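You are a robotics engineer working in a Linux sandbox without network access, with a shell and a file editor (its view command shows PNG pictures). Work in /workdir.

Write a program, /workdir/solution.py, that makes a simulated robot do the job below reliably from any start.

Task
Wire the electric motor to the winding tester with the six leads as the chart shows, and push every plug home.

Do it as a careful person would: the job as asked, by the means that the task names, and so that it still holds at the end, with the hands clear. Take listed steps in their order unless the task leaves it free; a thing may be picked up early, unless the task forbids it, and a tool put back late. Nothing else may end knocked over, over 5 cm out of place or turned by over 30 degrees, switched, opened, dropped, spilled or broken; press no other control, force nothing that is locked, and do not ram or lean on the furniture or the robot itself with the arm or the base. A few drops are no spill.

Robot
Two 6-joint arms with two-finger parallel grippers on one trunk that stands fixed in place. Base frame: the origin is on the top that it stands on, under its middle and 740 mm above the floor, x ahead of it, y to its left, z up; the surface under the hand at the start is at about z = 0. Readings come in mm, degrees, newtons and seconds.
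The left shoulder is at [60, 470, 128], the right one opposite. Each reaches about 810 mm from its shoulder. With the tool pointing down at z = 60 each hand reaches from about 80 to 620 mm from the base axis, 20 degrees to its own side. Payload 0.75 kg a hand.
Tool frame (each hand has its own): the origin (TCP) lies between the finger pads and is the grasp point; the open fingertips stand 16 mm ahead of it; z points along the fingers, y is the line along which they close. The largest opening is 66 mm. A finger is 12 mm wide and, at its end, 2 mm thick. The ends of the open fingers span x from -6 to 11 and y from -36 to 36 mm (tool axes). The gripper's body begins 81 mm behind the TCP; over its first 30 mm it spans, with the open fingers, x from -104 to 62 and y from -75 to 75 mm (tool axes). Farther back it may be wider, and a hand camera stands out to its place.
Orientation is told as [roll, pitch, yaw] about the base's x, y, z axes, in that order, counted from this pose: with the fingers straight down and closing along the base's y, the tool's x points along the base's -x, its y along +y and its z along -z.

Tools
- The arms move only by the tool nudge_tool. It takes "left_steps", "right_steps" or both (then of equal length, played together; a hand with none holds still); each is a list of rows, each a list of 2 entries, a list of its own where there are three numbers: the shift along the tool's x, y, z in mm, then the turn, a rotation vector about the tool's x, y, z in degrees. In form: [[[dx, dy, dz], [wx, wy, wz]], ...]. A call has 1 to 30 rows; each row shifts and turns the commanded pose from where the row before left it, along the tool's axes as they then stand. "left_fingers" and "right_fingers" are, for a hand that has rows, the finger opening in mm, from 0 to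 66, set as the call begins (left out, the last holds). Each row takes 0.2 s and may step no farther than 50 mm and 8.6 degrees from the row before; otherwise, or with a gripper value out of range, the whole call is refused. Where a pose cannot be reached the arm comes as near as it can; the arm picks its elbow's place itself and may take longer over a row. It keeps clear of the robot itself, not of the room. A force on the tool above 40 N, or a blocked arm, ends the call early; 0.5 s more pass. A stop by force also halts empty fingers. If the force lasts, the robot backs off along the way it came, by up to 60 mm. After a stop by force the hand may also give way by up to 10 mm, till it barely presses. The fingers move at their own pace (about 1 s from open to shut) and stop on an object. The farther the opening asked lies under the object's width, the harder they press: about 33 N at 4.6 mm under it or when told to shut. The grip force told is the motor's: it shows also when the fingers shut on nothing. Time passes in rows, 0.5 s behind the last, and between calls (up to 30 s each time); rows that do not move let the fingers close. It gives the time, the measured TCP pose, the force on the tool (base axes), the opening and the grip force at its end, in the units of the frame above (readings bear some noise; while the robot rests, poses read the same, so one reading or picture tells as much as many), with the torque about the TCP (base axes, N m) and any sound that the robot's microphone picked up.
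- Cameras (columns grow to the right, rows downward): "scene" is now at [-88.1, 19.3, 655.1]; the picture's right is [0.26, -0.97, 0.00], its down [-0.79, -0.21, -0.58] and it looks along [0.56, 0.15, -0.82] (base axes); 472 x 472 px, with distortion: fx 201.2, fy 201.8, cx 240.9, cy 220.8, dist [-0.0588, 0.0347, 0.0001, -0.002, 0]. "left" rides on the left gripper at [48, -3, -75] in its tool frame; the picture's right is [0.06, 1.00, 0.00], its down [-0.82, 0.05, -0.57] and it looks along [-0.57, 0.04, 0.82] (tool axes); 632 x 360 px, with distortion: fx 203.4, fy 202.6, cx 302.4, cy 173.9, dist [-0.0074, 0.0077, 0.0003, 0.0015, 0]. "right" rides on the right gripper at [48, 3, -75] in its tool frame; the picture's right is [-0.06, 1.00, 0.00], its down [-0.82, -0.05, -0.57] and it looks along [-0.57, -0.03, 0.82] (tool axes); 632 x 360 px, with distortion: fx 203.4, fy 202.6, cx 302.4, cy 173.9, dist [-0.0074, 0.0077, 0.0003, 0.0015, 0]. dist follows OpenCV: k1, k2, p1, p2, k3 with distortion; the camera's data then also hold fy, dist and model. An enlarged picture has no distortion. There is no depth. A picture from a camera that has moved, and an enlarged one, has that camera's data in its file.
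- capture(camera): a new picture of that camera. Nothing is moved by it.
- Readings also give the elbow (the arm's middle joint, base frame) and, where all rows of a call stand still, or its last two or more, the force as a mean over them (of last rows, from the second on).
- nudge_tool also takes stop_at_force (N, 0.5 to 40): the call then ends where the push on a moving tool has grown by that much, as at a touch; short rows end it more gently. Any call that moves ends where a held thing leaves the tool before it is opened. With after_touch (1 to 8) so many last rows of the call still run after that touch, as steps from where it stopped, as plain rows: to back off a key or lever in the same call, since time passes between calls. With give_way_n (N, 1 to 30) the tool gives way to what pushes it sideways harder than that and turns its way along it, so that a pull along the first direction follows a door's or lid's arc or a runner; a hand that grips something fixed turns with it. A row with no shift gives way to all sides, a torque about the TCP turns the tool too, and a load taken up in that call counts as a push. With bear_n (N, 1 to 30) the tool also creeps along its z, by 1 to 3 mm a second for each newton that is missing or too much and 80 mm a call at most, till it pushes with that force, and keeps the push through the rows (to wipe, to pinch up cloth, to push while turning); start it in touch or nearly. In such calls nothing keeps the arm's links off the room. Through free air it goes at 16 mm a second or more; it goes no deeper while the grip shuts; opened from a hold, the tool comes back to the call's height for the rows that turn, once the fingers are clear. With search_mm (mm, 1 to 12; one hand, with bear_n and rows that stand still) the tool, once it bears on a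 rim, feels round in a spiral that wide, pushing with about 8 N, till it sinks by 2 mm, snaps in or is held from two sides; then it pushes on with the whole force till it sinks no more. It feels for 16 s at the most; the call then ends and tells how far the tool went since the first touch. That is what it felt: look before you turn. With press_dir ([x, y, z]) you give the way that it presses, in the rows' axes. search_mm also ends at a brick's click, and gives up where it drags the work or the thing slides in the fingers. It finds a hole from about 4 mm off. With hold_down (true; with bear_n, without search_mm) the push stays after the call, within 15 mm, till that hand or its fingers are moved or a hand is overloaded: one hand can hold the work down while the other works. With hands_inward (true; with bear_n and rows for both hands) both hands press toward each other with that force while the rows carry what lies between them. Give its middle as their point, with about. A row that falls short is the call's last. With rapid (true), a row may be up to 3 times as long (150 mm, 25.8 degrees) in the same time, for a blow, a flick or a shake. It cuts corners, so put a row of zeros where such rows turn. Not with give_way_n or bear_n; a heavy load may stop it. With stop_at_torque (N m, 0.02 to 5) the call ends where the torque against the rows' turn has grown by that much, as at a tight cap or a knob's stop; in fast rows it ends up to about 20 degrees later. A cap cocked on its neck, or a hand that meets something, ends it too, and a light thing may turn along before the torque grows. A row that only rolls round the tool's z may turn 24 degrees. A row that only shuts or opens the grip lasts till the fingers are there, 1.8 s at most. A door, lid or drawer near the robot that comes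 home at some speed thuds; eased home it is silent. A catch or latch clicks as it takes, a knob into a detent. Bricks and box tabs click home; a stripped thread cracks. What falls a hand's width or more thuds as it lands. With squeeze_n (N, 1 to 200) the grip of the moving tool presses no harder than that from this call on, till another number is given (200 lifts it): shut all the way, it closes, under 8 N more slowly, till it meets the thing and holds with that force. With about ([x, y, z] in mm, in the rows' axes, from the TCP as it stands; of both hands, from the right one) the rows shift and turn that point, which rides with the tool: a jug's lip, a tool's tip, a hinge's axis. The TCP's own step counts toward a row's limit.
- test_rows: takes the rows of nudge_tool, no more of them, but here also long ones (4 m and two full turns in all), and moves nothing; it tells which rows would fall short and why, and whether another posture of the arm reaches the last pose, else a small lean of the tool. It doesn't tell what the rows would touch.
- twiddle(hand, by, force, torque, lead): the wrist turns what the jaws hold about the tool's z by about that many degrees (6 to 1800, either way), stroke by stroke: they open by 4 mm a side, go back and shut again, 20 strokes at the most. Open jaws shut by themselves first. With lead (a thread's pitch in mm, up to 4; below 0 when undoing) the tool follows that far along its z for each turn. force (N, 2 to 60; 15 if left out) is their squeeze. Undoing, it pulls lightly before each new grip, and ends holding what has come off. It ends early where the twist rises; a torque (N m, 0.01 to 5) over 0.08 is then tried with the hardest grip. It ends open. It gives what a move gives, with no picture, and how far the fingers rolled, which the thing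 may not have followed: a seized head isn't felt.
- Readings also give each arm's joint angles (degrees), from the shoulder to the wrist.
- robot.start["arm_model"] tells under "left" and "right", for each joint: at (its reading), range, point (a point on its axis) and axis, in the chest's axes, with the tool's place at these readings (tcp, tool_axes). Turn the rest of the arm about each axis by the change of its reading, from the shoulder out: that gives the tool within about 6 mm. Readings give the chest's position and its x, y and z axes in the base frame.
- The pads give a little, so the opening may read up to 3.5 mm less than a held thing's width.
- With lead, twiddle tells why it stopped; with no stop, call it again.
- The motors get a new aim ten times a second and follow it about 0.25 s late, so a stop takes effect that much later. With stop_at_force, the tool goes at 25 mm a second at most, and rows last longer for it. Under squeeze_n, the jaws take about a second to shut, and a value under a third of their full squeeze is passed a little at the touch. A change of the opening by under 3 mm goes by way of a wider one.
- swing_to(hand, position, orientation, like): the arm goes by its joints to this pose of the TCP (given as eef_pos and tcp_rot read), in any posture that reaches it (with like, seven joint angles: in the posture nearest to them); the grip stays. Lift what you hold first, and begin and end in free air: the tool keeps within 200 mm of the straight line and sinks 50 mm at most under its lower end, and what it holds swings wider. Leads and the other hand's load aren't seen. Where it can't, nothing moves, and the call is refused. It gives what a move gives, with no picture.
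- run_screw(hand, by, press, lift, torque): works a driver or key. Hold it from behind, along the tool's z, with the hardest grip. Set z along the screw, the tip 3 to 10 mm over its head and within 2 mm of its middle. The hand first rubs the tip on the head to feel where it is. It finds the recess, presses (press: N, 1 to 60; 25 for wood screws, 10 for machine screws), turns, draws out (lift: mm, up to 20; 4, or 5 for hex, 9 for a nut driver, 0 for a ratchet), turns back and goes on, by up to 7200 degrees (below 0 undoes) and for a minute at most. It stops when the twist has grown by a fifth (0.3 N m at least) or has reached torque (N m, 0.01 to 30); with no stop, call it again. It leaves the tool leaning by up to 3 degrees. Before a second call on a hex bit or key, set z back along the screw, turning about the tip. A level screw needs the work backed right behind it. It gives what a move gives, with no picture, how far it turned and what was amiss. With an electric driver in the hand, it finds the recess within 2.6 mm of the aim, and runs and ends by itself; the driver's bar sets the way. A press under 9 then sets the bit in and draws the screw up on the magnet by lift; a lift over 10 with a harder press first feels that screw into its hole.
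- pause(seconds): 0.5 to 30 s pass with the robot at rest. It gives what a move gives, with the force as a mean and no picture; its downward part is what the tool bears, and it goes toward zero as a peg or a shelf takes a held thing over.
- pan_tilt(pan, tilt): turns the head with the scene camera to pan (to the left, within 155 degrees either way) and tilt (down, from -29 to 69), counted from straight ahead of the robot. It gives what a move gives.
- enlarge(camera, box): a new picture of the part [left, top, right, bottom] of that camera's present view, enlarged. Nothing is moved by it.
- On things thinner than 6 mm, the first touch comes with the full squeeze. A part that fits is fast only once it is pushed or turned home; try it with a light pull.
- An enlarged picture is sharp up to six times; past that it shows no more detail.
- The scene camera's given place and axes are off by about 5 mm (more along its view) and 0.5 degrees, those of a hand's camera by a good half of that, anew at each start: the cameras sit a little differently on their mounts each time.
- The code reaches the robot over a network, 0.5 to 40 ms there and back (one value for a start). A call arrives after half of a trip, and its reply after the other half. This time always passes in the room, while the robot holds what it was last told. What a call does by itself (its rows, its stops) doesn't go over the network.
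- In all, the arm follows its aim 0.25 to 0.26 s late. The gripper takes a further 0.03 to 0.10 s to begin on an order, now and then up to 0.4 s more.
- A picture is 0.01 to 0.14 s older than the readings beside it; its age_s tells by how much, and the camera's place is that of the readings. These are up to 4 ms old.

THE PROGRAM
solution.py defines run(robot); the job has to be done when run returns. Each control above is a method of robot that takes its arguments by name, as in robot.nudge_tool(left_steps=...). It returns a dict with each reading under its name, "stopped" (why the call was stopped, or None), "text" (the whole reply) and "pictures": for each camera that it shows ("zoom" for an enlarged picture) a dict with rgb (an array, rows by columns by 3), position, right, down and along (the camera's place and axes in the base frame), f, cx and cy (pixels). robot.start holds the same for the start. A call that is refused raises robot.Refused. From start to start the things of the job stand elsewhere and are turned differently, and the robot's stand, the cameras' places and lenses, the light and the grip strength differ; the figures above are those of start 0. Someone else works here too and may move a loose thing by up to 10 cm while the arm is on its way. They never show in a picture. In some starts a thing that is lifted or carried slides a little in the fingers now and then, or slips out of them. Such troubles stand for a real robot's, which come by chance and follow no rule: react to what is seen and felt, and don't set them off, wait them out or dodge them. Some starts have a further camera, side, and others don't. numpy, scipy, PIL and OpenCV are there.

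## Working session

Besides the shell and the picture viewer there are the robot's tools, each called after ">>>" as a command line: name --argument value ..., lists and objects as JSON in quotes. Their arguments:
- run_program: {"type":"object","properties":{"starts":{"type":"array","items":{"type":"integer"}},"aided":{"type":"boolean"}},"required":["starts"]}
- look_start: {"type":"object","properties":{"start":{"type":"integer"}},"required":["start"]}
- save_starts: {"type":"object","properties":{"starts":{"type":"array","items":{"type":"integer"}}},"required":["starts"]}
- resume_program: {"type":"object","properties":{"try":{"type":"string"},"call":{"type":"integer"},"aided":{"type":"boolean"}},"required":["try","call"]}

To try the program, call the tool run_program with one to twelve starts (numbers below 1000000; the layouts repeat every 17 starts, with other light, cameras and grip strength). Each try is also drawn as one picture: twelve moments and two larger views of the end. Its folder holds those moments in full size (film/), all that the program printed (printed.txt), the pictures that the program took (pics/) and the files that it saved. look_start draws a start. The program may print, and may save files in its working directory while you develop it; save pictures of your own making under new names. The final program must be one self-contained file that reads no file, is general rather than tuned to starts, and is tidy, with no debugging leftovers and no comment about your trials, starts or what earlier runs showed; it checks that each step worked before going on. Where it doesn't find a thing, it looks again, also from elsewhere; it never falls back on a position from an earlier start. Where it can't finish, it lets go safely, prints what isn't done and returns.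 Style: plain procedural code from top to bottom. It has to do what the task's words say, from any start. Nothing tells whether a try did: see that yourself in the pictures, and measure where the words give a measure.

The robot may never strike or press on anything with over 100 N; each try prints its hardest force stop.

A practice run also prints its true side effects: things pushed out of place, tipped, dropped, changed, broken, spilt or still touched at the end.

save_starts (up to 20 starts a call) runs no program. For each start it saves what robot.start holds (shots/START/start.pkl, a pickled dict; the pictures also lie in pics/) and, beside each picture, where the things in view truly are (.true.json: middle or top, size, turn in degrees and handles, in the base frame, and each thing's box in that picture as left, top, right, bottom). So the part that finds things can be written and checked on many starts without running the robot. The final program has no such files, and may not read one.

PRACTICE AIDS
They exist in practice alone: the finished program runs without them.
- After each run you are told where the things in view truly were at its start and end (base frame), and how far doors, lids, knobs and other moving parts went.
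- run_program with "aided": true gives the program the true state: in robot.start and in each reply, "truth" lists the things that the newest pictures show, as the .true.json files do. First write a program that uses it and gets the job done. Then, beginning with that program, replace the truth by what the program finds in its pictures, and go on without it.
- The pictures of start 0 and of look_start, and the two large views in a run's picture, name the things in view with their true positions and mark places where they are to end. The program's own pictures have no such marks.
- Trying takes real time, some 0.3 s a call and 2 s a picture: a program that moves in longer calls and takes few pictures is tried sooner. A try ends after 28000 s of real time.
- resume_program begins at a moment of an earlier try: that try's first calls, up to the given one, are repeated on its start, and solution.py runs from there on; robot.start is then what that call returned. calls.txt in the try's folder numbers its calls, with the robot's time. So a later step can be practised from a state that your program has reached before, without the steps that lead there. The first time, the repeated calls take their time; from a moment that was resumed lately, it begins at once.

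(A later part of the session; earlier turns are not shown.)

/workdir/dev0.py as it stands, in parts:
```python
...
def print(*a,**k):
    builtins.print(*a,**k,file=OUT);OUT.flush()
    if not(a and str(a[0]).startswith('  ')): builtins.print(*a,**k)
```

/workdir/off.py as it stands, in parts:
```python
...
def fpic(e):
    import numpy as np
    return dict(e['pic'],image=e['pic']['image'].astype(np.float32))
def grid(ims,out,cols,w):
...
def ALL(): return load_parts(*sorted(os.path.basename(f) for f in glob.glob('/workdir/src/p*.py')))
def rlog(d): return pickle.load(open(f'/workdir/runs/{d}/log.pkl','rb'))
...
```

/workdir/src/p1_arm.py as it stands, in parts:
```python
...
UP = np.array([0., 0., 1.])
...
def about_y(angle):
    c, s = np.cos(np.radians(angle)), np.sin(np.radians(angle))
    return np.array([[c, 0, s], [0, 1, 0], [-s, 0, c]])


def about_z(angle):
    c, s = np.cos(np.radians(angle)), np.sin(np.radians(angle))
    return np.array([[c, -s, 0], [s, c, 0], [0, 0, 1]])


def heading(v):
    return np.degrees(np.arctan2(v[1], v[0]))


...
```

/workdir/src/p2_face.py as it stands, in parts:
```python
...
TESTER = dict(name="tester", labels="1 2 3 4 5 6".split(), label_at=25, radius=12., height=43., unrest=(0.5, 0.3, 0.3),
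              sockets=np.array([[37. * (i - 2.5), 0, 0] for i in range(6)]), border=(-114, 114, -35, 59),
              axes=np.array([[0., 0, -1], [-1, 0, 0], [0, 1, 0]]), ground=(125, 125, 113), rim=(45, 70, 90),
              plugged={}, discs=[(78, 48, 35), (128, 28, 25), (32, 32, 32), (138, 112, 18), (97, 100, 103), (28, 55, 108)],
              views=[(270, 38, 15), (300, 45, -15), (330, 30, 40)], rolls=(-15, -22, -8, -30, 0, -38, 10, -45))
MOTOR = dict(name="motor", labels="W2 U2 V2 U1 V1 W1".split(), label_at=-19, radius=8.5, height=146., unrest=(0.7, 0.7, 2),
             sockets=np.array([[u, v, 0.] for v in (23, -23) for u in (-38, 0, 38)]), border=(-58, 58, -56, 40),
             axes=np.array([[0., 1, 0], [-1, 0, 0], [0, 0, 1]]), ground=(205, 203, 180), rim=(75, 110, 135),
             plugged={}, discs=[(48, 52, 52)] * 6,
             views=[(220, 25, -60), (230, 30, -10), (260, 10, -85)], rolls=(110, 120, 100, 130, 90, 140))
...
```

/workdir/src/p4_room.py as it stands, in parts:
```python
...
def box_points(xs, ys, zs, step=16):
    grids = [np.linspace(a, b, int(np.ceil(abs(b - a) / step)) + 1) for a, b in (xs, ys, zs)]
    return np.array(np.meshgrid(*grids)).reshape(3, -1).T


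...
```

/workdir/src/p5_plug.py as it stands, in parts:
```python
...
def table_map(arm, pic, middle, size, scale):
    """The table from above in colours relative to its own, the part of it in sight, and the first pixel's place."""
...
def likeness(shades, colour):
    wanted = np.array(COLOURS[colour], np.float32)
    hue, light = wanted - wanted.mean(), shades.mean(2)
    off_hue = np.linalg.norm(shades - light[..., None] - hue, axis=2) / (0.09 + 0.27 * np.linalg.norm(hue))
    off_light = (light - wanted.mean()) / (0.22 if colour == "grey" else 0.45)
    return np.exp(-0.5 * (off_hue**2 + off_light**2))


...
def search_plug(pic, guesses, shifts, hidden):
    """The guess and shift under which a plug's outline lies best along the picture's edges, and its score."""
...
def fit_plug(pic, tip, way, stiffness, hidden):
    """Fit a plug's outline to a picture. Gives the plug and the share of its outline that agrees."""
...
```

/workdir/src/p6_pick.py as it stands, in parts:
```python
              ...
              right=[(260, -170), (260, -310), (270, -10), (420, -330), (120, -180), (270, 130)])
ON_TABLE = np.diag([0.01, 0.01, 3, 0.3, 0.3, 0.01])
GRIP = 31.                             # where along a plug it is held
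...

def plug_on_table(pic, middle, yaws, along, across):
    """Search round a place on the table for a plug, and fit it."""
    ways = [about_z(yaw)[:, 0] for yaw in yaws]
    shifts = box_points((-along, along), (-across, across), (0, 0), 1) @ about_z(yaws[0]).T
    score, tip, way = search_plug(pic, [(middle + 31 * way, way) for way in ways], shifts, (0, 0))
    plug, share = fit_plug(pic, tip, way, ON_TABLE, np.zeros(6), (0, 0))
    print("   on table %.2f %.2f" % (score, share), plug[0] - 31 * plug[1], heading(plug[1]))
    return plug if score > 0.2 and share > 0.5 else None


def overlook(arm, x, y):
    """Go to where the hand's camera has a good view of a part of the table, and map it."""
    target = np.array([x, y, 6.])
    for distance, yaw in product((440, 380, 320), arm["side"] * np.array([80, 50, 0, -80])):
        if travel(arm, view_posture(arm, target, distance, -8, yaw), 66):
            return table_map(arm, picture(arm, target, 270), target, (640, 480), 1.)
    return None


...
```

```bash
cd /workdir && python - <<'E'
s=open('src/p6_pick.py').read()
a=s.index('def plug_on_table');b=s.index('def overlook')
s=s[:a]+'''def plug_on_table(pic, middle, yaws, pitches, along, across):
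    """Search round a place on the table for a plug and fit it. Gives how well it fits, and the plug."""
    ways = [about_z(yaw) @ about_y(pitch)[:, 0] for yaw in yaws for pitch in pitches]
    shifts = box_points((-along, along), (-across, across), (0, 0), 1) @ about_z(yaws[0]).T
    score, tip, way = search_plug(pic, [(middle + 31 * way + UP * max(-12 * way[2], 0), way) for way in ways], shifts, (0, 0))
    plug, share = fit_plug(pic, tip, way, ON_TABLE, (0, 0))
    print("   on table %.2f %.2f" % (score, share), plug[0] - 31 * plug[1], round(heading(plug[1])), round(57 * plug[1][2]))
    return share * (score > 0.16), plug


'''+s[b:]
s=s.replace('ON_TABLE = np.diag([0.01, 0.01, 3, 0.3, 0.3, 0.01])','ON_TABLE = np.diag([0.01, 0.01, 1, 0.1, 0.1, 0.01])')
open('src/p6_pick.py','w').write(s)
E
cat > t23.py <<'E'
from off import *
globals().update(ALL())
np.set_printoptions(precision=2,suppress=True,linewidth=220)
P=[e for e in rlog('018_start1') if e['tag']=='pic']
for k,yaw in((155,120),(106,97),(109,97),(115,78),(130,85),(133,85),(60,85),(64,-98),(2,-90),(9,-90),(61,90),(62,90)):
    e=P[k];pic=fpic(e);print(k,e['args'][0]);t=time.time()
    for f in(0,180): plug_on_table(pic,e['args'][0],yaw+f+np.array([0,-8,-4,4,8]),(0,10),24,5)
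print(time.time()-t)
for k,yaw in((107,97),(131,85),(134,85),(156,-58),(3,-90),(65,-98)):
    e=P[k];pic=fpic(e);print(k,e['args'][0]);t=time.time()
    plug_on_table(pic,e['args'][0]*[1,1,0]+6*UP,yaw+np.array([0,-4,4]),(0,-6,6,12,18),8,8)
print(time.time()-t)
E
python t23.py
```

```text
155 [436.5 324.5   6. ]
   on table 0.44 0.97 [435.34 325.62   7.34] 118 -11
   on table 0.38 0.63 [438.36 320.5    7.87] -56 -4
106 [349.5 370.5   6. ]
   on table 0.44 0.97 [349.73 369.33   8.3 ] 96 -13
   on table 0.28 0.37 [350.73 363.64   8.  ] -80 -11
109 [349.5 368.5   6. ]
   on table 0.41 0.97 [349.42 370.05   8.25] 96 -13
   on table 0.28 0.58 [350.51 364.87   6.29] -84 12
115 [190.5 232.5   6. ]
   on table 0.23 0.80 [187.47 218.87   8.68] 79 -4
   on table 0.19 0.52 [186.1  212.8    7.92] -102 -2
130 [183.5 236.5   6. ]
   on table 0.25 0.87 [182.42 222.24   8.99] 86 -6
   on table 0.19 0.52 [181.7  216.14   8.43] -96 -6
133 [182.5 237.5   6. ]
   on table 0.27 0.86 [181.04 222.64   8.96] 87 -8
   on table 0.18 0.25 [181.86 221.26   8.24] -98 -5
60 [ 133.5 -286.5    6. ]
   on table 0.18 0.25 [ 133.64 -264.88    5.91] 89 -1
   on table 0.17 0.35 [ 132.36 -309.63    7.9 ] -99 -11
64 [ 126.5 -328.5    6. ]
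   on table 0.26 0.75 [ 126.48 -330.78    6.75] -99 -3
   on table 0.20 0.37 [ 127.17 -324.98    6.28] 85 2
2 [ 400.5 -308.5    6. ]
   on table 0.48 0.96 [ 401.87 -309.7     4.74] -90 1
   on table 0.34 0.59 [ 400.94 -303.61    7.5 ] 90 -3
9 [ 325.5 -217.5    6. ]
   on table 0.43 0.97 [ 326.17 -219.48    5.52] -91 0
   on table 0.33 0.63 [ 326.22 -213.44    5.73] 89 -2
61 [ 156.5 -139.5    6. ]
   on table 0.18 0.22 [ 155.45 -128.43    6.07] 82 1
   on table 0.16 0.13 [ 156.48 -116.69    6.05] -91 -1
62 [ 158.5 -109.5    6. ]
   on table 0.18 0.21 [155.36 -94.39   8.04] 94 -11
   on table 0.20 0.22 [ 156.37 -106.64    8.15] -89 -9
0.3176004886627197
107 [350.09 369.97   5.53]
   on table 0.44 0.97 [351.14 367.68   9.94] 96 -15
131 [181.7  221.73   6.31]
   on table 0.27 0.50 [181.77 222.38   9.56] 86 -17
134 [180.4  222.15   6.33]
   on table 0.25 0.94 [181.75 220.73   9.45] 86 -9
156 [439.08 320.65   5.81]
   on table 0.39 0.57 [439.33 320.47   6.36] -57 -6
3 [ 401.59 -309.67    5.51]
   on table 0.53 0.96 [ 403.72 -308.69    4.74] -90 -1
65 [ 126.33 -330.83    6.17]
   on table 0.46 0.91 [ 126.66 -330.12    7.37] -98 0
0.1651773452758789
```

```bash
cd /workdir && cat > t24.py <<'E'
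from off import *
globals().update(ALL())
P=[e for e in rlog('018_start1') if e['tag']=='pic'];ims=[]
def env(e):
    for f,(pl,T),pg in zip((MOTOR,TESTER),e['faces'],e['plugged']): f['place'],f['turned'],f['plugged']=pl,T,pg
    return e['arm'],fpic(e)
for k in(59,63,114,120):
    a,pic=env(P[k]);pl=table_map(a,pic,P[k]['args'][0],(640,480),1.)
    ims+=[pic['image'],np.clip(np.exp(pl[0])*200,0,255)*pl[1][...,None],likeness(pl[0],'grey')*255*pl[1]]
grid(ims,'a',3,632)
E
python t24.py
```

```text
(no output)
```

View /workdir/v/a.png

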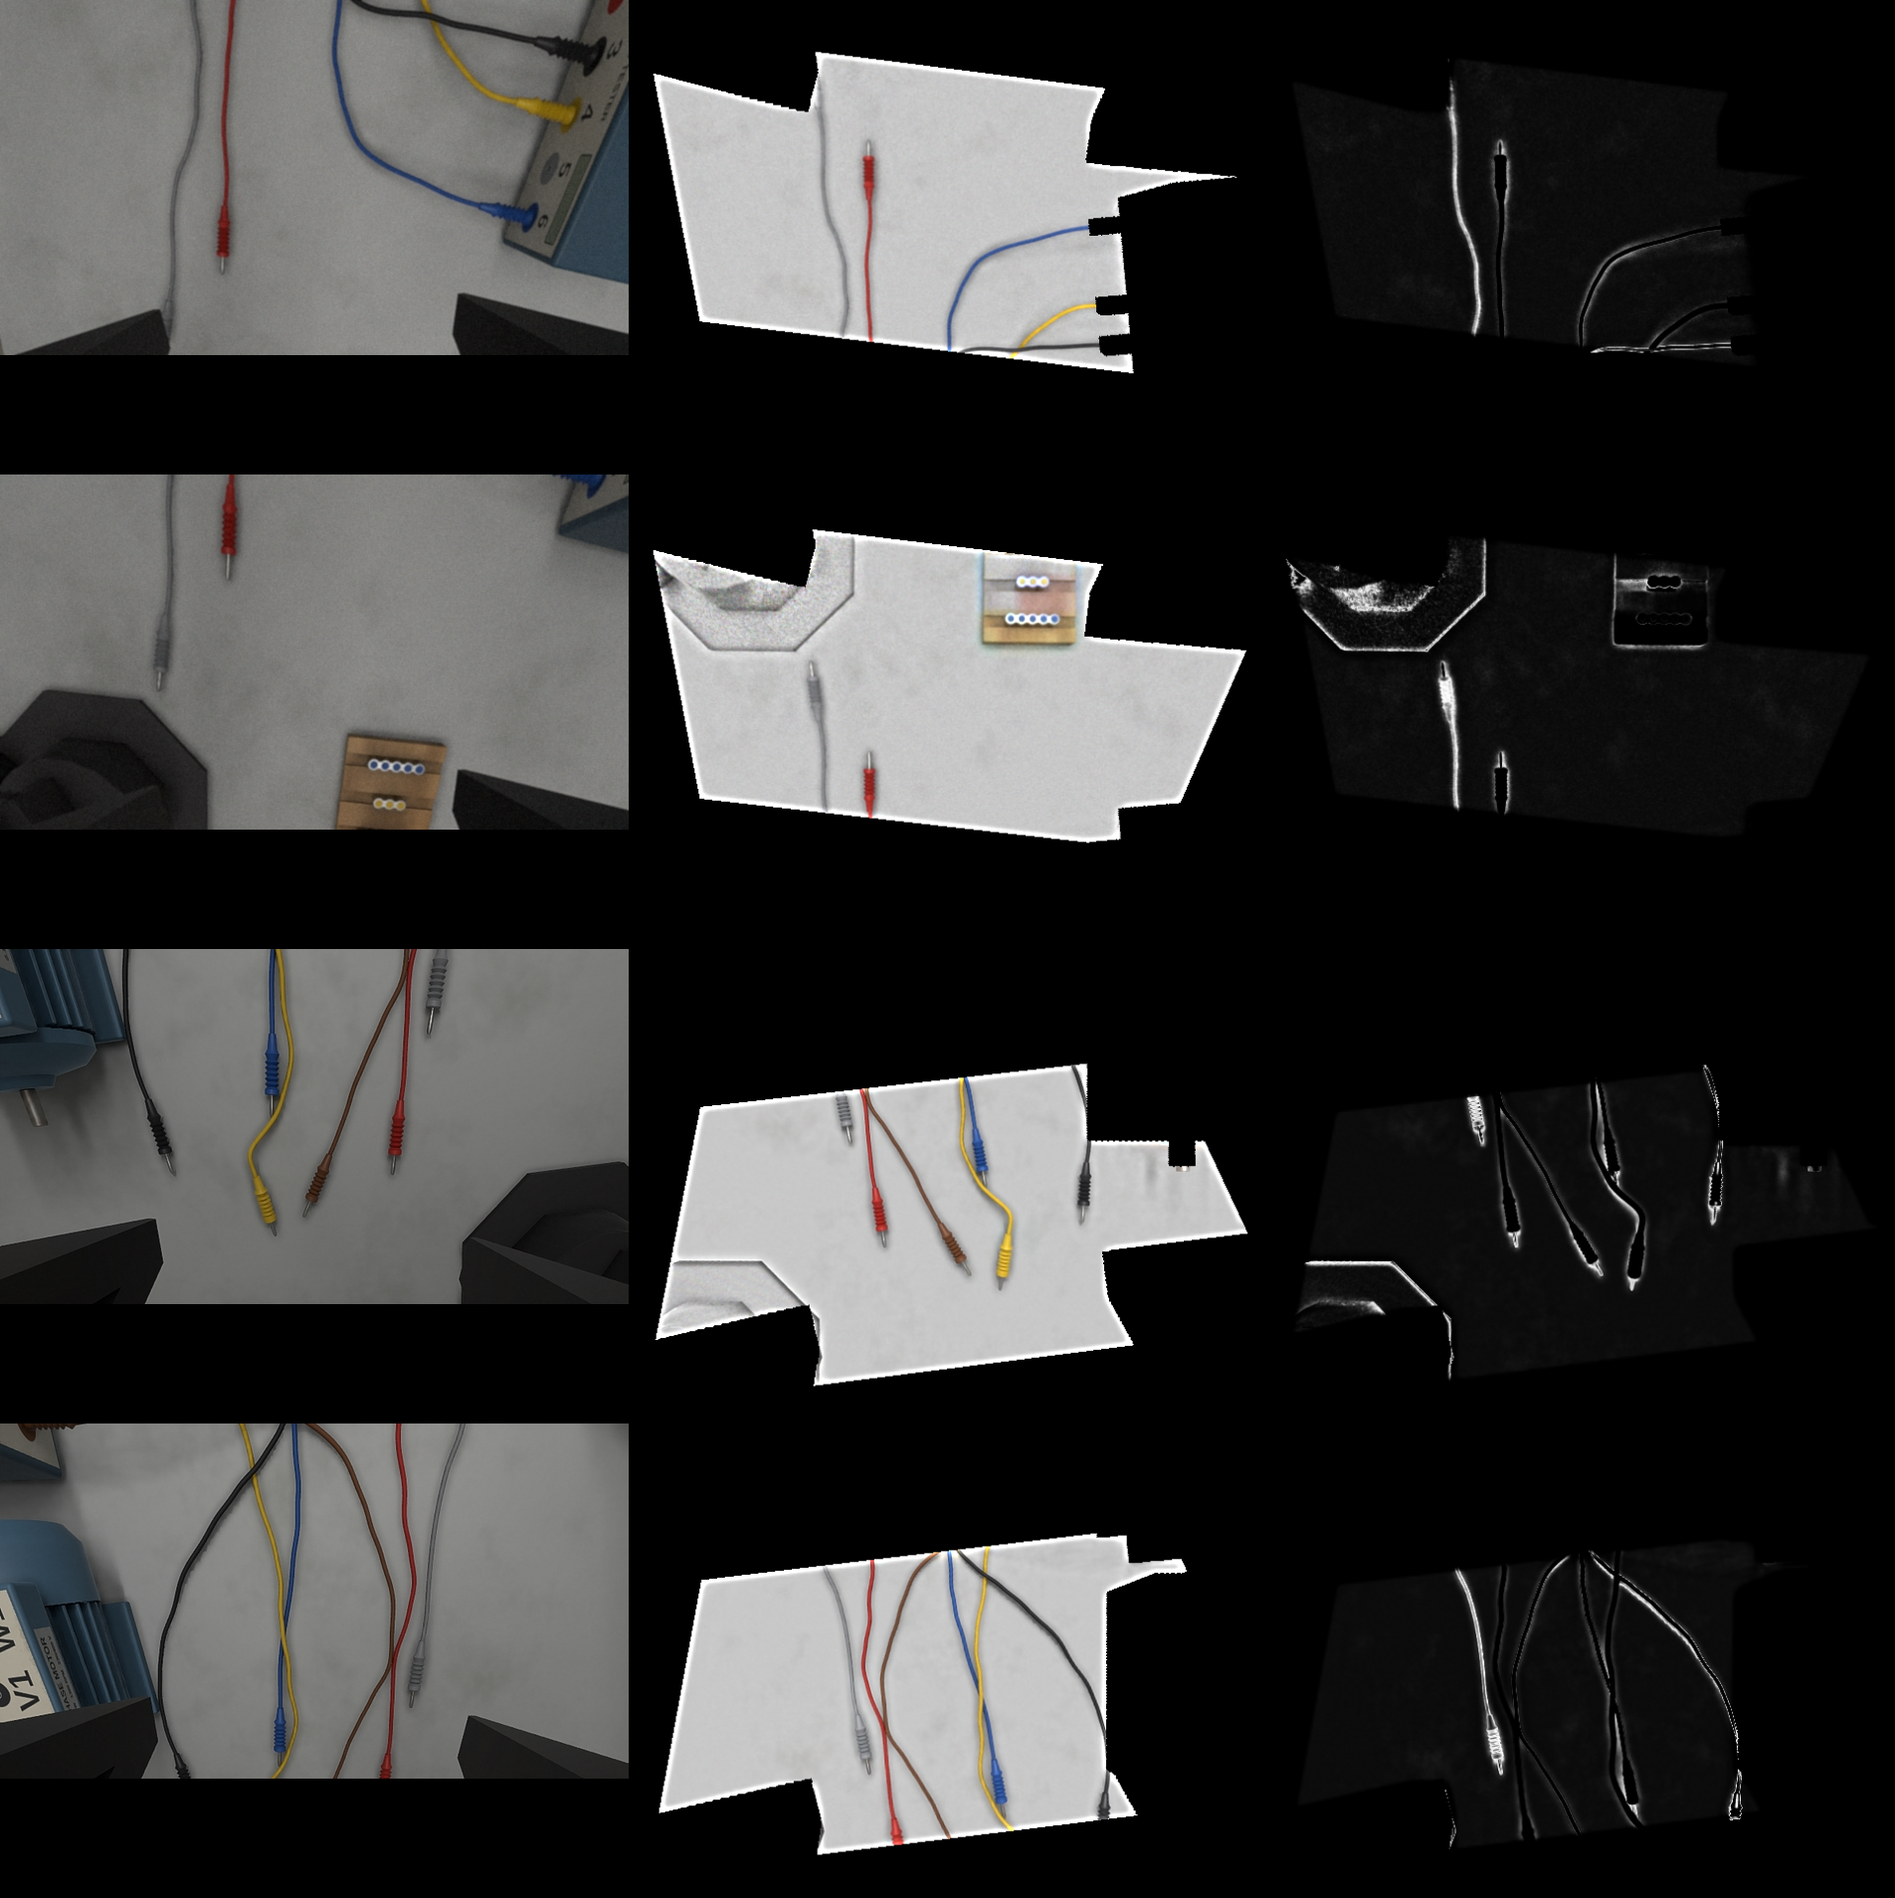

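```bash
cd /workdir && wc -l src/*.py && cat mk.py
```

```text
  198 src/p1_arm.py
  174 src/p2_face.py
   99 src/p3_calib.py
  115 src/p4_room.py
  158 src/p5_plug.py
  148 src/p6_pick.py
  152 src/p7_insert.py
   38 src/p8_job.py
 1082 total
import sys,glob,base64,zlib,pickle
src=''.join(open(f).read() for f in sorted(glob.glob('/workdir/src/p*.py')))
if len(sys.argv)>1:
    src+=open('/workdir/dev0.py').read()+open(sys.argv[1]).read()
if len(sys.argv)>2:
    b=open(sys.argv[2],'rb').read();src+='\nSTATE=%r\n'%base64.b64encode(zlib.compress(b)).decode();print('resume at call',pickle.loads(b)['calls'])
compile(src,'solution.py','exec');open('/workdir/solution.py','w').write(src)
```

```bash
cd /workdir && cat src/p1_arm.py src/p2_face.py
```

```text
"""Wire the motor to the winding tester. Lengths are in mm, angles in degrees."""
from itertools import product

import cv2
import numpy as np
from scipy.optimize import least_squares

UP = np.array([0., 0., 1.])
JOINTS = [0, 1, 3, 4, 5, 6]
LEAN = 11.31                           # of the upper arm when the shoulder reads zero
CAMERA = np.array([48., 0., -75.])     # tool frame
TIP = np.array([9.6, 0., 16.])         # leading corner of the fingertips, tool frame


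# ---------------------------------------------------------------- geometry

def unit(v):
    return np.asarray(v, float) / np.linalg.norm(v)


def turn(vector):
    return cv2.Rodrigues(np.radians(np.asarray(vector, float)))[0]


def turn_of(matrix):
    return np.degrees(cv2.Rodrigues(matrix)[0].ravel())


def about_y(angle):
    c, s = np.cos(np.radians(angle)), np.sin(np.radians(angle))
    return np.array([[c, 0, s], [0, 1, 0], [-s, 0, c]])


def about_z(angle):
    c, s = np.cos(np.radians(angle)), np.sin(np.radians(angle))
    return np.array([[c, -s, 0], [s, c, 0], [0, 0, 1]])


def heading(v):
    return np.degrees(np.arctan2(v[1], v[0]))


def turn_onto(a, b):
    """The least turn that brings one direction onto another."""
    axis = np.cross(a, b)
    return turn(axis * np.degrees(np.arctan2(np.linalg.norm(axis), a @ b)) / (np.linalg.norm(axis) + 1e-12))


def tool_axes(yaw, tilt, lean=0.):
    """Fingers down, tilted forward along the heading yaw and leant about that heading."""
    return about_z(yaw) @ turn([lean, 0, 0]) @ about_y(180 - tilt)


def links(arm, q):
    """The tool's place and axes, and a point on and the direction of each joint's axis."""
    upper, fore, hand = arm["lengths"]
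    a = about_z(q[0])
    b = a @ about_y(q[1] + q[2])
    c = b @ about_z(q[3])
    axes = c @ about_y(q[4]) @ about_z(q[5])
    elbow = arm["shoulder"] + upper * (a @ about_y(q[1] + LEAN))[:, 2]
    wrist = elbow + fore * b[:, 2]
    return (wrist + hand * axes[:, 2], axes,
            np.array([arm["shoulder"], arm["shoulder"], elbow, wrist, wrist, wrist]),
            np.array([a[:, 2], a[:, 1], a[:, 1], b[:, 2], c[:, 1], axes[:, 2]]))


def forward(arm, q):
    return links(arm, q)[:2]


def postures(arm, place, axes):
    """The joint angles that give a pose, whatever the joints' ranges."""
    upper, fore, hand = arm["lengths"]
    d = place - hand * axes[:, 2] - arm["shoulder"]
    r = np.linalg.norm(d)
    if not 60 < r < upper + fore - 0.1:
        return []
    slope = np.degrees(np.arctan2(np.hypot(d[0], d[1]), d[2]))
    first = slope - np.degrees(np.arccos((upper**2 + r**2 - fore**2) / (2 * upper * r))) - LEAN
    second = slope + np.degrees(np.arccos((fore**2 + r**2 - upper**2) / (2 * fore * r)))
    w = (about_z(heading(d)) @ about_y(second)).T @ axes
    return [np.array([heading(d), first, second - first, heading(s * w[:2, 2]),
                      s * np.degrees(np.arccos(np.clip(w[2, 2], -1, 1))),
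                      heading([-s * w[2, 0], s * w[2, 1]])]) for s in (1, -1)]


def nearest_posture(arm, place, axes, near):
    found = [near + (q - near + 180) % 360 - 180 for q in postures(arm, place, axes)]
    return min(found, key=lambda q: np.abs(q - near).sum(), default=None)


def joint_room(arm, q):
    """How far a true posture stays from the joints' ends and from a stretched wrist."""
    read = q - arm["offset"]
    return min((read - arm["range"][:, 0]).min(), (arm["range"][:, 1] - read).min(), q[4] - 15)


def inverse(arm, place, axes, room=3.):
    found = postures(arm, place, axes)
    if not found:
        return None
    q = (found[0] - arm["offset"] + 180) % 360 - 180 + arm["offset"]
    return q if joint_room(arm, q) >= room else None


# ---------------------------------------------------------------- the arms

def make_arm(robot, name):
    model = robot.start["arm_model"][name]
    points = np.array(model["point"]) + robot.start["chest position"]
    ends = [points[1], points[3], points[5], np.add(model["tcp"], robot.start["chest position"])]
    side = 1 if name == "left" else -1
    arm = dict(robot=robot, name=name, side=side, shoulder=points[1],
               lengths=np.round(np.linalg.norm(np.diff(ends, axis=0), axis=1)),
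               range=np.array(model["range"])[JOINTS], signs=np.array([-side, 1, 1, -side, 1, -side]),
               offset=np.zeros(6), mount=np.zeros(6), heard="")
    take_readings(arm, robot.start)
    arm["aim"] = aim_for(arm, arm["read"], 0)
    return arm


def take_readings(arm, reply):
    name = arm["name"]
    roll, pitch, yaw = reply[name + "_tcp_rot"]
    arm["read pose"] = (np.array(reply[name + "_eef_pos"]),
                        about_z(yaw) @ about_y(pitch) @ turn([roll, 0, 0]) @ about_y(180))
    angles = np.array(reply[name + "_joint angles"])[JOINTS] * arm["signs"]
    finer = nearest_posture(arm, *arm["read pose"], angles)
    arm["read"] = angles if finer is None or np.abs(finer - angles).max() > 2 else finer
    arm["force"] = np.array(reply[name + "_ft_force"])
    arm["width"] = reply[name + "_grip_width"]
    arm["heard"] += str(reply.get("heard", ""))


def posture(arm):
    return arm["read"] + arm["offset"]


def pose(arm):
    return forward(arm, posture(arm))


def friction_band(arm, q):
    """By how much the aim must lead each joint, moving down and moving up, against sag and friction."""
    _, axes, points, _ = links(arm, q)
    middles = np.array([points[1:3].mean(0), points[2:4].mean(0), points[3] + 85 * axes[:, 2]])
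    load = (middles - points[1]) @ about_z(q[0])[:, 0] @ [0.0078, 0.0078, 0.0088]
    return (np.array([-0.15, -0.28 - 0.28 * load, -0.74, -0.12, -0.2, -0.15]),
            np.array([0.15, 0.33 - 0.08 * load, -0.02, 0.12, 0.2, 0.15]))


def aim_for(arm, q, step):
    """The aim that leaves the arm in the true posture q after a step of its joints."""
    down, up = friction_band(arm, q)
    return q - arm["offset"] + (up + down) / 2 + np.clip(step / 0.05, -1, 1) * (up - down) / 2


def rows_through(arm, aims):
    """Rows that carry the commanded pose through these joint aims."""
    rows = []
    for a, b in zip([arm["aim"]] + aims, aims):
        count = 1
        while True:
            poses = [forward(arm, a + (b - a) * i / count) for i in range(count + 1)]
            steps = np.array([[one[1].T @ (two[0] - one[0]), turn_of(one[1].T @ two[1])]
                              for one, two in zip(poses, poses[1:])])
            if (np.linalg.norm(steps, axis=2) < [49, 8.4]).all():
                break
            count += 1
        rows += steps.tolist()
    return rows


def send(arm, aims, fingers=None, rest=0, **options):
    """Move through joint aims. Tells whether the call ran to its end."""
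    rows = rows_through(arm, aims) + [[[0, 0, 0], [0, 0, 0]]] * rest
    if fingers is not None:
        options[arm["name"] + "_fingers"] = fingers
    for i in range(0, len(rows), 30):
        reply = arm["robot"].nudge_tool(**{arm["name"] + "_steps": rows[i:i + 30]}, **options)
        take_readings(arm, reply)
        if reply["stopped"]:
            print(arm["name"], "hand:", reply["stopped"])
            arm["aim"] = arm["read"].copy()
            return False
    arm["aim"] = aims[-1] if aims else arm["aim"]
    return True


def follow(arm, path, fingers=None, rest=0, free=True):
    """Move through true postures. A miss in free air tells how far the aim is off what it is taken for."""
    aims = [aim_for(arm, q, q - last) for last, q in zip([posture(arm)] + path, path)]
    if not send(arm, aims, fingers, rest):
        return False
    if free:
        arm["aim"] = arm["aim"] - 0.75 * np.clip(path[-1] - posture(arm), -2, 2)
    return True


# ---------------------------------------------------------------- pictures

def camera_of(arm, q, on_tool):
    """The hand camera's true place and axes in a true posture."""
    place, axes = forward(arm, q)
    return dict(at=place + axes @ (on_tool["at"] + arm["mount"][:3]),
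                axes=axes @ turn(arm["mount"][3:]) @ on_tool["axes"])


def camera_on_tool(arm, shot):
    place, axes = arm["read pose"]
    u, _, v = np.linalg.svd(np.c_[shot["right"], shot["down"], shot["along"]])
    return dict(at=axes.T @ (shot["position"] - place), axes=axes.T @ u @ v,
                f=shot["f"], middle=np.array([shot["cx"], shot["cy"]]))


def project(pic, points):
    c = (points - pic["at"]) @ pic["axes"]
    return c[..., :2] / np.maximum(c[..., 2:], 1.) * pic["f"] + pic["middle"]


def scale_at(pic, point):
    return pic["f"] / max((point - pic["at"]) @ pic["axes"][:, 2], 1.)


def picture(arm, target, half_width):
    """An enlarged picture that shows half_width to either side of a place."""
    view = dict(arm["lens"], **camera_of(arm, posture(arm), arm["lens"]))
    size = arm["frame"]
    half = np.clip(half_width * scale_at(view, target), size[0] / 12, size[0] / 2) * size / size[0]
    middle = np.clip(project(view, target), half, size - half)
    box = [int(v) for v in np.r_[middle - half, middle + half]]
    shot = arm["robot"].enlarge(camera=arm["name"], box=box)["pictures"]["zoom"]
    lens = dict(camera_on_tool(arm, shot), at=arm["lens"]["at"], axes=arm["lens"]["axes"])
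    return dict(lens, **camera_of(arm, posture(arm), lens), image=shot["rgb"].astype(np.float32))


def sample(image, pixels, fill):
    pixels = pixels.astype(np.float32)
    return cv2.remap(image, pixels[..., 0], pixels[..., 1], cv2.INTER_LINEAR, borderValue=(fill,) * 3)


def plane_view(pic, middle, right, down, size, scale, image=None):
    """The picture laid onto a plane, and the place of its first pixel."""
    width, height = int(size[0] * scale), int(size[1] * scale)
    corner = middle - (right * (width - 1) + down * (height - 1)) / 2 / scale
    lens = np.array([[pic["f"], 0, pic["middle"][0]], [0, pic["f"], pic["middle"][1]], [0, 0, 1]])
    mapping = lens @ pic["axes"].T @ np.c_[right / scale, down / scale, corner - pic["at"]]
    return cv2.warpPerspective(pic["image"] if image is None else image, mapping, (width, height),
                               flags=cv2.INTER_LINEAR | cv2.WARP_INVERSE_MAP), corner


def find_edges(pic, pixels, normals, gap, reach, contrast):
    """Offsets along the outward normals to edges whose log(inside / outside) is like contrast."""
    n, g = int(np.ceil(2 * reach)), max(2, round(2 * gap))
    t = np.arange(-n - 2 * g, n + 2 * g + 1) / 2
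    lines = sample(pic["image"], pixels[:, None] + normals[:, None] * t[:, None], -1e6)
    lines = cv2.blur(lines, (g | 1, 1))
    inside, outside = lines[:, g:-3 * g], lines[:, 3 * g:-g]
    ratio = np.log(np.maximum(inside, 0) + 8) - np.log(np.maximum(outside, 0) + 8)
    size = np.linalg.norm(contrast, axis=1)[:, None]
    along = np.einsum("ijk,ik->ij", ratio, contrast) / size
    across = np.sqrt(np.maximum((ratio**2).sum(2) - along**2, 0))
    alike = ((np.minimum(inside, outside).min(2) >= 0) & (along > 0.35 * size)
             & (along < 1.7 * size + 0.1) & (across < 0.12 + 0.3 * along))
    slope = np.einsum("ijk,ik->ij", lines[:, 2 * g - 1:-2 * g - 1] - lines[:, 2 * g + 1:1 - 2 * g], contrast)
    score = np.where(alike, slope * np.exp(-0.5 * (t[2 * g:-2 * g] / reach)**2), 0)
    best, rows = np.clip(score.argmax(1), 1, 2 * n - 1), np.arange(len(pixels))
    a, b, c = slope[rows, best - 1], slope[rows, best], slope[rows, best + 1]
    found = (score[rows, best] > 0) & (b >= 0.97 * np.maximum(a, c))
    return t[best + 2 * g] + 0.25 * np.clip((a - c) / np.minimum(a - 2 * b + c, -1e-6), -2, 2), found


def pose_step(pic, points, normals, offsets, found, pivot, tolerance, stiffness, pull):
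    """The shift and turn about pivot that best bring model points onto their edges, and which agree."""
    pixels = project(pic, points)
    moves = list(np.eye(3)) + [np.radians(np.cross(e, points - pivot)) for e in np.eye(3)]
    slopes = np.array([((project(pic, points + m / 100) - pixels) * normals).sum(1) * 100 for m in moves]).T
    step = np.zeros(6)
    for width in tolerance * np.array([4, 2, 1, 1]):
        weights = found / (1 + ((offsets - slopes @ step) / width)**2)**2
        step = np.linalg.solve(slopes.T @ (slopes * weights[:, None]) + stiffness,
                               slopes.T @ (weights * offsets) + stiffness @ pull)
    return step, found & (np.abs(offsets - slopes @ step) < tolerance)


def fit_outline(pic, outline, place, axes, reaches, stiffness):
    """Fit a model's edges (points, directions with the inside on their left, contrasts) to a picture."""
    points, directions, contrast = outline
    total = np.zeros(6)
    for reach in reaches:
        world, scale = place + points @ axes.T, scale_at(pic, place)
        pixels = project(pic, world)
        along = project(pic, world + 0.1 * directions @ axes.T) - pixels
        normals = np.c_[-along[:, 1], along[:, 0]] / (np.linalg.norm(along, axis=1)[:, None] + 1e-9)
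        offsets, found = find_edges(pic, pixels, normals, max(1.5, 0.6 * scale), max(2, reach * scale), contrast)
        step, agree = pose_step(pic, world, normals, offsets, found, place, max(0.7, reach * scale / 4),
                                np.diag(np.repeat(stiffness, 3)), -total)
        place, axes, total = place + step[:3], turn(step[3:]) @ axes, total + step
    return place, axes, agree


# ---------------------------------------------------------------- the two faces with sockets

# A face's axes are right, up and out; its colours are as seen in plain light.
TESTER = dict(name="tester", labels="1 2 3 4 5 6".split(), label_at=25, radius=12., height=43., unrest=(0.5, 0.3, 0.3),
              sockets=np.array([[37. * (i - 2.5), 0, 0] for i in range(6)]), border=(-114, 114, -35, 59),
              axes=np.array([[0., 0, -1], [-1, 0, 0], [0, 1, 0]]), ground=(125, 125, 113), rim=(45, 70, 90),
              plugged={}, discs=[(78, 48, 35), (128, 28, 25), (32, 32, 32), (138, 112, 18), (97, 100, 103), (28, 55, 108)],
              views=[(270, 38, 15), (300, 45, -15), (330, 30, 40)], rolls=(-15, -22, -8, -30, 0, -38, 10, -45))
MOTOR = dict(name="motor", labels="W2 U2 V2 U1 V1 W1".split(), label_at=-19, radius=8.5, height=146., unrest=(0.7, 0.7, 2),
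             sockets=np.array([[u, v, 0.] for v in (23, -23) for u in (-38, 0, 38)]), border=(-58, 58, -56, 40),
             axes=np.array([[0., 1, 0], [-1, 0, 0], [0, 0, 1]]), ground=(205, 203, 180), rim=(75, 110, 135),
             plugged={}, discs=[(48, 52, 52)] * 6,
             views=[(220, 25, -60), (230, 30, -10), (260, 10, -85)], rolls=(110, 120, 100, 130, 90, 140))


def face_template(face, scale):
    left, right, bottom, top = face["border"]
    image = np.full((4 * (top - bottom + 8), 4 * (right - left + 8), 3), face["rim"], np.uint8)
    image[16:-16, 16:-16] = face["ground"]
    for (u, v, _), colour, label in zip(face["sockets"], face["discs"], face["labels"]):
        x, y = int(4 * (u - left + 4)), int(4 * (top - v + 4))
        cv2.circle(image, (x, y), int(4 * face["radius"]), colour, -1)
        (width, height), _ = cv2.getTextSize(label, 0, 2.4, 8)
        cv2.putText(image, label, (x - width // 2, y - 4 * face["label_at"] + height // 2 - 3), 0, 2.4, (40,) * 3, 8)
    image = cv2.resize(image.astype(np.float32), None, fx=scale / 4, fy=scale / 4, interpolation=cv2.INTER_AREA)
    return cv2.GaussianBlur(image, (0, 0), 1.5 * scale)


def circle_outline(middle, radius, contrast, count=36):
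    a = np.arange(count) * 2 * np.pi / count
    ring = np.c_[np.cos(a), np.sin(a), 0 * a]
    return middle + radius * ring, np.cross(UP, ring), np.tile(contrast, (count, 1))


def line_outline(start, end, contrast, count=24):
    return (np.linspace(start, end, count + 2)[1:-1], np.tile(unit(np.subtract(end, start)), (count, 1)),
            np.tile(contrast, (count, 1)))


def joined(outlines):
    return [np.vstack(part) for part in zip(*outlines)]


def face_outline(face):
    left, right, bottom, top = face["border"]
    corners = [(left, bottom, 0), (left, top, 0), (right, top, 0), (right, bottom, 0)]
    return joined([circle_outline(socket, face["radius"], np.log(np.divide(colour, face["ground"])))
                   for socket, colour in zip(face["sockets"], face["discs"])]
                  + [line_outline(corners[i - 1], corners[i], np.log(np.divide(face["rim"], face["ground"])))
                     for i in range(4)])


def find_face(pic, face, guess, needed=0.7):
    """Search for a face round a guessed place. Gives its place and axes, or None."""
    scale, trials = 0.4, []
    template = face_template(face, scale)
    image = cv2.GaussianBlur(pic["image"], (0, 0), 1.2 * scale_at(pic, guess))
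    for yaw in range(-30, 31, 6):
        axes = about_z(yaw) @ face["axes"]
        for far in 1.05**np.arange(-7, 8):
            view, corner = plane_view(pic, pic["at"] + (guess - pic["at"]) * far, axes[:, 0], -axes[:, 1],
                                      (520, 380), scale, image)
            _, score, _, (x, y) = cv2.minMaxLoc(cv2.matchTemplate(view, template, cv2.TM_CCOEFF_NORMED))
            shift = [x / scale + 4 - face["border"][0], -y / scale - 4 - face["border"][3], 0]
            trials.append((score, corner + axes @ shift, axes))
    for _, place, axes in sorted(trials, key=lambda trial: -trial[0])[:6]:
        place, axes, agree = fit_outline(pic, face_outline(face), place, axes, (6, 6, 4, 3, 2, 1.2, 1.2), (0.01, 0.05))
        if agree.mean() > needed:
            return place, axes
    return None
```

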